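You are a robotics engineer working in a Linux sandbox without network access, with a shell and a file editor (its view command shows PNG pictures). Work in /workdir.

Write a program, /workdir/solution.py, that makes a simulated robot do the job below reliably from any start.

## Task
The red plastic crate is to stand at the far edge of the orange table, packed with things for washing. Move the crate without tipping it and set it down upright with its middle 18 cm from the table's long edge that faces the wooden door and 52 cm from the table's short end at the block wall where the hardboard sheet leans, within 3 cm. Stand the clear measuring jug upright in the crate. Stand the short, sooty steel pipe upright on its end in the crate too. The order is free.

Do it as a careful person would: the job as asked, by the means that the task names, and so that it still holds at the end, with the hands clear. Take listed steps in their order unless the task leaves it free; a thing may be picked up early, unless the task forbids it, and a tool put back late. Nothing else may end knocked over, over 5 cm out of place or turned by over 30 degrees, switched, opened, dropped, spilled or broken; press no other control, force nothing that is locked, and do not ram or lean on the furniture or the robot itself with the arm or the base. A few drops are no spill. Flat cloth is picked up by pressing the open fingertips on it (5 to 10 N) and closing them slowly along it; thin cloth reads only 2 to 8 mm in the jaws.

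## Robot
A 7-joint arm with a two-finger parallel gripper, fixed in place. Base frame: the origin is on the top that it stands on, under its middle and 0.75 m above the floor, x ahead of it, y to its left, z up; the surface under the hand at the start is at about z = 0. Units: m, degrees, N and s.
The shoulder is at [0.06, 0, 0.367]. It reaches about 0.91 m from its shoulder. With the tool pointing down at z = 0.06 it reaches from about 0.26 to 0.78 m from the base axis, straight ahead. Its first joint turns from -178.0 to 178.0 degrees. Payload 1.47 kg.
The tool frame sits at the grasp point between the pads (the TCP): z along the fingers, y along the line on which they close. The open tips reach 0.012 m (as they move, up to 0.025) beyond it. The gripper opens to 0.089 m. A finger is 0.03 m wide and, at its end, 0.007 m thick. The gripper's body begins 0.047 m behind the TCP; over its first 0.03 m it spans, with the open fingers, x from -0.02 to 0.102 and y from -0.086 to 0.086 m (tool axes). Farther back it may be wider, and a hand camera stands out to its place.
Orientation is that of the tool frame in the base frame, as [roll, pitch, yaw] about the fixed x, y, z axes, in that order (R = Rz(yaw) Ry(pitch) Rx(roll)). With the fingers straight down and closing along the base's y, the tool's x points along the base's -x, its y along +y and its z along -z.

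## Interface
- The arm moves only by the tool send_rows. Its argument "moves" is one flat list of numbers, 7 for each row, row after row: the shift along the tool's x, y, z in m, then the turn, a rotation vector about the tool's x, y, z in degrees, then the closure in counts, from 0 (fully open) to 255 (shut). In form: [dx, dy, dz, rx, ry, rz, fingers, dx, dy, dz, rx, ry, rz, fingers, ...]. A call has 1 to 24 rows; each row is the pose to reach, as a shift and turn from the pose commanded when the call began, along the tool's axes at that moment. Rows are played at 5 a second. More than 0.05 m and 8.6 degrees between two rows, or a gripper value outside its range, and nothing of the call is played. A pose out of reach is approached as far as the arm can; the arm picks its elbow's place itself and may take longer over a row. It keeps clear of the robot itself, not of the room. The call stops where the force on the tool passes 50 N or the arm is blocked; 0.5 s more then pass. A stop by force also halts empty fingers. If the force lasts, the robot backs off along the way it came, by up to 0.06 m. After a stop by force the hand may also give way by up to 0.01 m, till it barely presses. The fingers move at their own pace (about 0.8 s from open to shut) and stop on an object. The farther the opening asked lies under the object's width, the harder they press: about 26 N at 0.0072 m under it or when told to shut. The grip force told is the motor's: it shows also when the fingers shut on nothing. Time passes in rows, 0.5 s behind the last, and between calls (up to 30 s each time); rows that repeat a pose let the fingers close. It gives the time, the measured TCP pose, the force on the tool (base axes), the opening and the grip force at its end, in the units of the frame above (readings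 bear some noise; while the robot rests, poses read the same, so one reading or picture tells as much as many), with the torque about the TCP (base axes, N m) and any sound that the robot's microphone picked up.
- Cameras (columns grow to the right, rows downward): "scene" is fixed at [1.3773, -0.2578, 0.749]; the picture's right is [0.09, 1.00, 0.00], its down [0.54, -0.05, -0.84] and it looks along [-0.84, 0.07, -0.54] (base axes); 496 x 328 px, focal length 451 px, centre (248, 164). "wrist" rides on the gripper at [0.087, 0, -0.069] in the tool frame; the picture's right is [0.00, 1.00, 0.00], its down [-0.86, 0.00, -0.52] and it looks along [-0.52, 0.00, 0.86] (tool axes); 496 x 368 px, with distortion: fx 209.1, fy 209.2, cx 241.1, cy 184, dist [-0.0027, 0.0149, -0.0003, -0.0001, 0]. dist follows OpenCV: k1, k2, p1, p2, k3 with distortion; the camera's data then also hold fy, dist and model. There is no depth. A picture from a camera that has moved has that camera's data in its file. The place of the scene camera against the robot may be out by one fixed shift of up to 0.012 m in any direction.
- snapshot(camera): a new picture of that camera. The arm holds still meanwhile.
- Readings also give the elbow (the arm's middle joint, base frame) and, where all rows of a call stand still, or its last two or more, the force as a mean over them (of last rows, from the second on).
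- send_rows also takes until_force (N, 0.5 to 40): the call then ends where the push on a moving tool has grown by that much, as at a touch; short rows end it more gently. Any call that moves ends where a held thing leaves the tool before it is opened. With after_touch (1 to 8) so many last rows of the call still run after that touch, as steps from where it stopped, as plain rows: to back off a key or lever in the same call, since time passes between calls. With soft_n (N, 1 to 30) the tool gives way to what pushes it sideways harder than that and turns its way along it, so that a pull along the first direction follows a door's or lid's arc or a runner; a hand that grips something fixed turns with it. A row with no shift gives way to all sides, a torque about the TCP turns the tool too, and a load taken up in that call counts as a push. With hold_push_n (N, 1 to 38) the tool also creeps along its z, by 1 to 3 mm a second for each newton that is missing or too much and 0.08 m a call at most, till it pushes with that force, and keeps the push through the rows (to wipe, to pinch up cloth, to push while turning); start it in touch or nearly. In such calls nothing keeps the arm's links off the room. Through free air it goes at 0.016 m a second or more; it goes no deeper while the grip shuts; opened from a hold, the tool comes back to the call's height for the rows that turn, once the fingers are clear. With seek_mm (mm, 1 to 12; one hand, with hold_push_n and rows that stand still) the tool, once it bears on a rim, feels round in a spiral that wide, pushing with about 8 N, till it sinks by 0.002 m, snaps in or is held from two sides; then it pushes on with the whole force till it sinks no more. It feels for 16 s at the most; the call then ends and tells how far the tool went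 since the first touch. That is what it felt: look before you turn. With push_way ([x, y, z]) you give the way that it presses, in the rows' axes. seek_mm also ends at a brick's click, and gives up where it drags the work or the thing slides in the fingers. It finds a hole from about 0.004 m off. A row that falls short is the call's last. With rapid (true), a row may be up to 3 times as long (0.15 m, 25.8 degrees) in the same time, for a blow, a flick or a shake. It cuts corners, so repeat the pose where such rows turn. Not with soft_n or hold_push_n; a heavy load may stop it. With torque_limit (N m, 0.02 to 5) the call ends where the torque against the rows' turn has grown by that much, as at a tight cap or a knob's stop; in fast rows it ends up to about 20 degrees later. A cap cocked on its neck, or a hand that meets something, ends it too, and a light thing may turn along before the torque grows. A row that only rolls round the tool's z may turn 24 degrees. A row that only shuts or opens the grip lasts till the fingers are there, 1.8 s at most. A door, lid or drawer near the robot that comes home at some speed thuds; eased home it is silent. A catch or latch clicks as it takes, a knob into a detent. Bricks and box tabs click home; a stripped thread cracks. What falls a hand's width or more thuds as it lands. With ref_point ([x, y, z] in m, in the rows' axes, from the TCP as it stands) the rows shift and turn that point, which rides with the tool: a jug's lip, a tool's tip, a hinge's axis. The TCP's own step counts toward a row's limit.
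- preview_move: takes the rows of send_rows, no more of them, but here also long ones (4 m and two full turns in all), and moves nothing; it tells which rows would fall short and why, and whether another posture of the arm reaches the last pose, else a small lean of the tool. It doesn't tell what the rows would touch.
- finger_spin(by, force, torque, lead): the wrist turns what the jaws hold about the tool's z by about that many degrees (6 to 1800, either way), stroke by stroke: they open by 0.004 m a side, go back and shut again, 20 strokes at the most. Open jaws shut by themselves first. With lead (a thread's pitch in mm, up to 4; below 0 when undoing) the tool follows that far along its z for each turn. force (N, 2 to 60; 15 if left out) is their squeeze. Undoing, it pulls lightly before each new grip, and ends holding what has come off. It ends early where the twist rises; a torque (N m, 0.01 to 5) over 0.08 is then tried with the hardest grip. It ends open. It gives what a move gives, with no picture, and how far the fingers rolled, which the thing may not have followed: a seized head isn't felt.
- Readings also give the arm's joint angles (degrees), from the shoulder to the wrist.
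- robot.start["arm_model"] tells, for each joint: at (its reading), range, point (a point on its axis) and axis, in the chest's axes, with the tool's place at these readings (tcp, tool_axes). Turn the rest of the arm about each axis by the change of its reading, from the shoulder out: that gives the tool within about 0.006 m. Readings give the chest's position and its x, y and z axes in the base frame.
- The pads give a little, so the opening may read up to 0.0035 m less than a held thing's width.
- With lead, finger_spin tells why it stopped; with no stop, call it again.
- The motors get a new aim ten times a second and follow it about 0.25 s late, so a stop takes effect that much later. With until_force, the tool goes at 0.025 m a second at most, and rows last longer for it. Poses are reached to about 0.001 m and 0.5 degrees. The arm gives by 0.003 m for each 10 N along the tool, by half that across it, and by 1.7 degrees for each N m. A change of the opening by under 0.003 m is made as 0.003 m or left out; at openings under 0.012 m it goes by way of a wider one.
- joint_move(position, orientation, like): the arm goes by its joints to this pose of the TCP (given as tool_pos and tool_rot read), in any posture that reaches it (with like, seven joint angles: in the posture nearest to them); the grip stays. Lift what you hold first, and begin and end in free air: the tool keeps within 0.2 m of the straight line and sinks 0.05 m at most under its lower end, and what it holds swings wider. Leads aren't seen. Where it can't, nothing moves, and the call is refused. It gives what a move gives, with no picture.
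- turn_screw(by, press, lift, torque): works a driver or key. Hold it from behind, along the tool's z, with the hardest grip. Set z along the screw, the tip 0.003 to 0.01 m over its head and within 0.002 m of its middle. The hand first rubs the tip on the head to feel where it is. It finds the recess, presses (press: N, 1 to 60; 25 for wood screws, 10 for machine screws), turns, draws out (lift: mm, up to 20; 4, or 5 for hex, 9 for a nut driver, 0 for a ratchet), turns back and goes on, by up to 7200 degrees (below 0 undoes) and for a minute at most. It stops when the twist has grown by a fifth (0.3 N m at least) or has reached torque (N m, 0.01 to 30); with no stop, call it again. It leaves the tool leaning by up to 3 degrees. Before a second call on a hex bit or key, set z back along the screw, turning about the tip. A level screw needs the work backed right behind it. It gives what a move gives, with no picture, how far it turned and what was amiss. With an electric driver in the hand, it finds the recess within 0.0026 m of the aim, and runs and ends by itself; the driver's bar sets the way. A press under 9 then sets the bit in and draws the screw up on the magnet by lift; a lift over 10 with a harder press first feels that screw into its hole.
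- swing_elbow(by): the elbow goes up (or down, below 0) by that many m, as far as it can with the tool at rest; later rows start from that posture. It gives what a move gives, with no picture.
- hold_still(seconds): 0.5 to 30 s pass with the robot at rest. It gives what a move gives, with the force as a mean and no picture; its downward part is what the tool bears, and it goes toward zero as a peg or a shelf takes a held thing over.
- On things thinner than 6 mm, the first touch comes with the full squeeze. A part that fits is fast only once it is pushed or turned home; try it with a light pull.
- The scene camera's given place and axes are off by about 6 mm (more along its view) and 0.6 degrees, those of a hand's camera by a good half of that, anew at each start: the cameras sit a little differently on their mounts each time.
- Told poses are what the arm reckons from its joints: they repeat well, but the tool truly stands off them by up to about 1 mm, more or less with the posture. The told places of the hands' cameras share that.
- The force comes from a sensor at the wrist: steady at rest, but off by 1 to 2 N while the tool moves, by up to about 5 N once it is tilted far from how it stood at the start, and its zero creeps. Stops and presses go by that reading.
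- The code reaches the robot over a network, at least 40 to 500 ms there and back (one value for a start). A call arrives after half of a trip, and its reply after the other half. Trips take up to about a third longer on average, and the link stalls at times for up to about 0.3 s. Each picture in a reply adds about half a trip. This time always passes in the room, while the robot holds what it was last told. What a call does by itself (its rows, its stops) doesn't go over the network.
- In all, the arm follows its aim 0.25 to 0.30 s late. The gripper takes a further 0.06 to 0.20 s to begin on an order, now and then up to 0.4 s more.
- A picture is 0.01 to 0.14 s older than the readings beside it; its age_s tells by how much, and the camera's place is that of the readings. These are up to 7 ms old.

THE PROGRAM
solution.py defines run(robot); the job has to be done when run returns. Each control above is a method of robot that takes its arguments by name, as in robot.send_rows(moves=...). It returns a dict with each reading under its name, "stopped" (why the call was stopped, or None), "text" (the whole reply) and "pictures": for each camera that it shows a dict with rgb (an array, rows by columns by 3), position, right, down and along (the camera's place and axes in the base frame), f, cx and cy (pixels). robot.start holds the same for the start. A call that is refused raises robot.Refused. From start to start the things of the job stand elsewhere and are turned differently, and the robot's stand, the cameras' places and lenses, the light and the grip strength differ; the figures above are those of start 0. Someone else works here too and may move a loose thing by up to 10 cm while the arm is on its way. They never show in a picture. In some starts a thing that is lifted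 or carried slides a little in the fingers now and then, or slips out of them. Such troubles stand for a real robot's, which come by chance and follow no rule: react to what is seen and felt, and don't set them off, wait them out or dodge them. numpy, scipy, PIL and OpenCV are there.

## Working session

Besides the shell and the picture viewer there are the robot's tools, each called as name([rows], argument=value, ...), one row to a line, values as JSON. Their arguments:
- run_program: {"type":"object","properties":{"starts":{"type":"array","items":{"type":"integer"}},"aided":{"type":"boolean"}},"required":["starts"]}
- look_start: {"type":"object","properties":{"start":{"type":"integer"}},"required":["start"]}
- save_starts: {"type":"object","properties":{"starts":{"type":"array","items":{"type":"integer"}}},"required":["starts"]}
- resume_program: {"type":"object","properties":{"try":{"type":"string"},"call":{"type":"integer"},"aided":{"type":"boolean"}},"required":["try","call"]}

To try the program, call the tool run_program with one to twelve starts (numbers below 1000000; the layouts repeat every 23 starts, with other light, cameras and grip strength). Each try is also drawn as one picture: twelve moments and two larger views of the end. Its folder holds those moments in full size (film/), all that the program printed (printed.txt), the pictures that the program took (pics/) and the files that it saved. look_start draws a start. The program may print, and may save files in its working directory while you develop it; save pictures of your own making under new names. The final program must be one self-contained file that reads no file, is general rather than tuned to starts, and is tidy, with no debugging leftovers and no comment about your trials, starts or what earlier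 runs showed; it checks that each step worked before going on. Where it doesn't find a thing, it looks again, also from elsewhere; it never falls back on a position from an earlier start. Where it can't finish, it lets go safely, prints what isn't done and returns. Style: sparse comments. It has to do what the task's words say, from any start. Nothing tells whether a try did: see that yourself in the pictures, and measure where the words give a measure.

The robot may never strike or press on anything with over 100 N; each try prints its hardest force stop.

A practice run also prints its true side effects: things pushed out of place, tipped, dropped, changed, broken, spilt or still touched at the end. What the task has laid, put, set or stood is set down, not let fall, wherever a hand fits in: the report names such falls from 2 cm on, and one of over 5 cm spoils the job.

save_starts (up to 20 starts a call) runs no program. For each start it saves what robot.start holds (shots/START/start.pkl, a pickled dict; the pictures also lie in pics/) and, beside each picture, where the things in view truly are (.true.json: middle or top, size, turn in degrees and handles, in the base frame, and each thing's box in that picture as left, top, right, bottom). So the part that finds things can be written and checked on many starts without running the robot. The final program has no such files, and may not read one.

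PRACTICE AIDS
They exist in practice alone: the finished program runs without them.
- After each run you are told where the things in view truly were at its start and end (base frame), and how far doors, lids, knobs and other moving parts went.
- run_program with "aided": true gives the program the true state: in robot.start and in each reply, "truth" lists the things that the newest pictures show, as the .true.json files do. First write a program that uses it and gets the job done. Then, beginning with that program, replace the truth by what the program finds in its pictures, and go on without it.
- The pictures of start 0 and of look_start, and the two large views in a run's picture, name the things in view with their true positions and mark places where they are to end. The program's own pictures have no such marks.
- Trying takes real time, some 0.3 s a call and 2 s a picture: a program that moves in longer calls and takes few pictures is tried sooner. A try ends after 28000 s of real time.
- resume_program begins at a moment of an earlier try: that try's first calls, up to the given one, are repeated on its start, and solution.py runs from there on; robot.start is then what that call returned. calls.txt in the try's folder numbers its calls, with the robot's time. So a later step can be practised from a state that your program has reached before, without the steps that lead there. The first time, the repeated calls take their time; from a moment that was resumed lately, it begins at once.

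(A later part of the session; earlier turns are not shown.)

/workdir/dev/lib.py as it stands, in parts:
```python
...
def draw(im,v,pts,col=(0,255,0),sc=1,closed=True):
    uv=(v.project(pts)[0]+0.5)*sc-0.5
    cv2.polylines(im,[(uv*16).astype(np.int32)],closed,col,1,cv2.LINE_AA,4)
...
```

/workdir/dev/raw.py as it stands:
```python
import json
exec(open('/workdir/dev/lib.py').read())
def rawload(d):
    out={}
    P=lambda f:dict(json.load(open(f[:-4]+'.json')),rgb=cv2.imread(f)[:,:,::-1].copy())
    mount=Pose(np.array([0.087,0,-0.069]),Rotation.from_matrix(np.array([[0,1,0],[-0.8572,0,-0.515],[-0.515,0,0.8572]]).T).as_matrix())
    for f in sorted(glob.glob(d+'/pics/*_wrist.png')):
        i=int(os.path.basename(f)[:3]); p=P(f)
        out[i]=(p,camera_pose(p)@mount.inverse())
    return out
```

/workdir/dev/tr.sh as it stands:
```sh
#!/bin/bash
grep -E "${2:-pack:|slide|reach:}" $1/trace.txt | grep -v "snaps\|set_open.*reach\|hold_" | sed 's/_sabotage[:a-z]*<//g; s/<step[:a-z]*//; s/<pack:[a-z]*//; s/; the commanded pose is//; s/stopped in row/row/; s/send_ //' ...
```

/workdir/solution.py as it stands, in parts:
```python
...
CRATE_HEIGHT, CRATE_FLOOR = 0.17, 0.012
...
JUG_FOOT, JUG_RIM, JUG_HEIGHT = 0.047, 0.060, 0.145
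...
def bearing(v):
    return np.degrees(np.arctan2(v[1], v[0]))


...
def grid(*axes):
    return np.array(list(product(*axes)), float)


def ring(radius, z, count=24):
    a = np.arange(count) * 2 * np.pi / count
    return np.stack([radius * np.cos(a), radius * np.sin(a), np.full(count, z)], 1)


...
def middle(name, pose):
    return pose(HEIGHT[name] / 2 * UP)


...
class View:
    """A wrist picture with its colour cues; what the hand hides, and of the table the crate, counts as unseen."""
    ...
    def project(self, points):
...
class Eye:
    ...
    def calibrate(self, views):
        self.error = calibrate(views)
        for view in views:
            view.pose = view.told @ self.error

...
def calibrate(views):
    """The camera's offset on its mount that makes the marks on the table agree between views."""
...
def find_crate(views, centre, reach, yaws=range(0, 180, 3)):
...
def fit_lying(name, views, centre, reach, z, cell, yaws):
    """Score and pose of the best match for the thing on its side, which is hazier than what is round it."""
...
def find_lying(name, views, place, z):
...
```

```bash
cd /workdir; cp final_v2.py solution.py; dev/tr.sh runs/040_start5306 "slide|pack:jug|set_down:jug|reach:jug|release:jug" 200 | grep -v "rise" | head -14; cat > /tmp/w2.py <<'E'
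exec(open('dev/raw.py').read())
R=rawload('runs/039_start5306')
ids=sorted(R); mk=lambda i,o:View(R[i][0],R[i][1],o)
S=[mk(i,0.089) for i in ids[1:12]]; e=calibrate(S)
out=[]
for grp,cr in (((229,231,233),220),((252,254,256),243),((274,277,279),266),((297,299,301),289)):
    V=[mk(i,0.034) for i in grp]; c=mk(cr,0.034)
    for v in V+[c]: v.pose=v.told@e
    crate=find_crate([c],np.array([0.555,-0.157,0.085]),0.16)
    _,r=fit_lying('jug',[V[0]],np.array([0.6,-0.15,0.06]),0.2,0.0,0.004,range(0,360,6))
    jug=find_lying('jug',V,middle('jug',r),CRATE_FLOOR)
    print(crate.p,'mid',middle('jug',jug),'mouth',round(bearing(jug.R[:,2])),'handle',jug.R[:,0])
    v=V[0]; im=cv2.resize(R[grp[0]][0]['rgb'][:,:,::-1].copy(),None,fx=2,fy=2)
    draw(im,v,jug(ring(JUG_RIM,JUG_HEIGHT)),sc=2); draw(im,v,jug(ring(JUG_FOOT,0)),sc=2); draw(im,v,jug(grid([0.096],[0],[0.04,0.12])),sc=2,closed=False)
    u=(2*v.project(middle('jug',jug))[0]).astype(int); out.append(im[max(u[1]-150,0):u[1]+150,u[0]-150:u[0]+150])
cv2.imwrite('/tmp/w5306.png',np.hstack([cv2.resize(o,(300,300)) for o in out]))
E
timeout 300 python /tmp/w2.py
```

```text
38 joint travel t441 [0.5422, -0.2038, 0.2903] F[-0.6, -0.3, 1.4] o0.0888
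40 feel_to<reach:jug t449 [0.5431, -0.2031, 0.1746] F[-0.9, -0.6, 1.2] o0.0327
41 feel_to<reach:jug t451 [0.5459, -0.1806, 0.1484] F[-0.4, -0.5, 1.4] o0.0327
42 feel_to<reach:jug t453 [0.5522, -0.1444, 0.1075] F[-0.6, -0.4, 1.1] o0.0327
44 set_opening t458 [0.5522, -0.1446, 0.1079] F[-0.7, 0.6, 2.7] o0.0079 |jug ([0.628, -0.134, 0.063], 120.0, 86, -0.019)
45 pack:jug<_run_code t459 [0.5521, -0.1438, 0.1371] F[-0.4, 0.1, -0.2] o0.0076 |jug ([0.627, -0.135, 0.091], 119.0, 85, 0.008)
47 pack:jug<_run_code t465 [0.4948, -0.1296, 0.3555] F[-0.3, -0.5, 0.8] o0.0 STOP row 20: the held thing left the toolheard: thud |jug ([0.528, -0.149, 0.096], 138.0, 17, 0.007)
48 set_opening<release:jug t468 [0.4948, -0.1293, 0.3554] F[-0.3, -0.2, 1.1] o0.0327 |jug ([0.555, -0.118, 0.085], 133.0, 0, 0.012)
49 release:jug t469 [0.5271, -0.1331, 0.3895] F[0.0, -0.4, 0.5] o0.0327
50 release:jug t470 [0.5265, -0.1329, 0.3911] F[-0.2, -0.2, 1.0] o0.0327
[ 0.552 -0.157  0.   ] mid [ 0.635 -0.146  0.066] mouth -148 handle [-0.528  0.835 -0.156]
[ 0.562 -0.16   0.   ] mid [ 0.642 -0.149  0.066] mouth -150 handle [-0.506  0.848 -0.156]
[ 0.562 -0.16   0.   ] mid [ 0.643 -0.149  0.066] mouth -148 handle [-0.528  0.835 -0.156]
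[ 0.569 -0.162  0.   ] mid [ 0.65  -0.152  0.066] mouth -148 handle [-0.528  0.843 -0.104]
```

View /tmp/w5306.png

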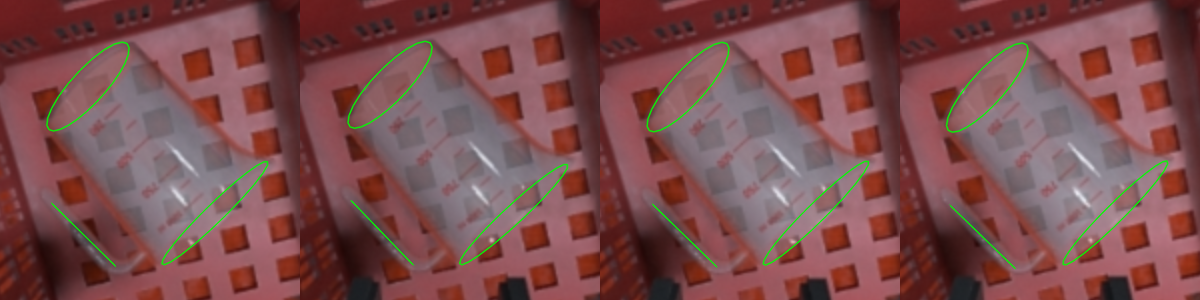

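```bash
cd /workdir && cmp solution.py final_v2.py && echo same && python3 -c "import ast;ast.parse(open('solution.py').read());print('parses')" && wc -l solution.py && grep -nE "open\(|pickle|truth|imwrite|\.save\(|np\.load" solution.py | head
```

```text
same
parses
1214 solution.py
```

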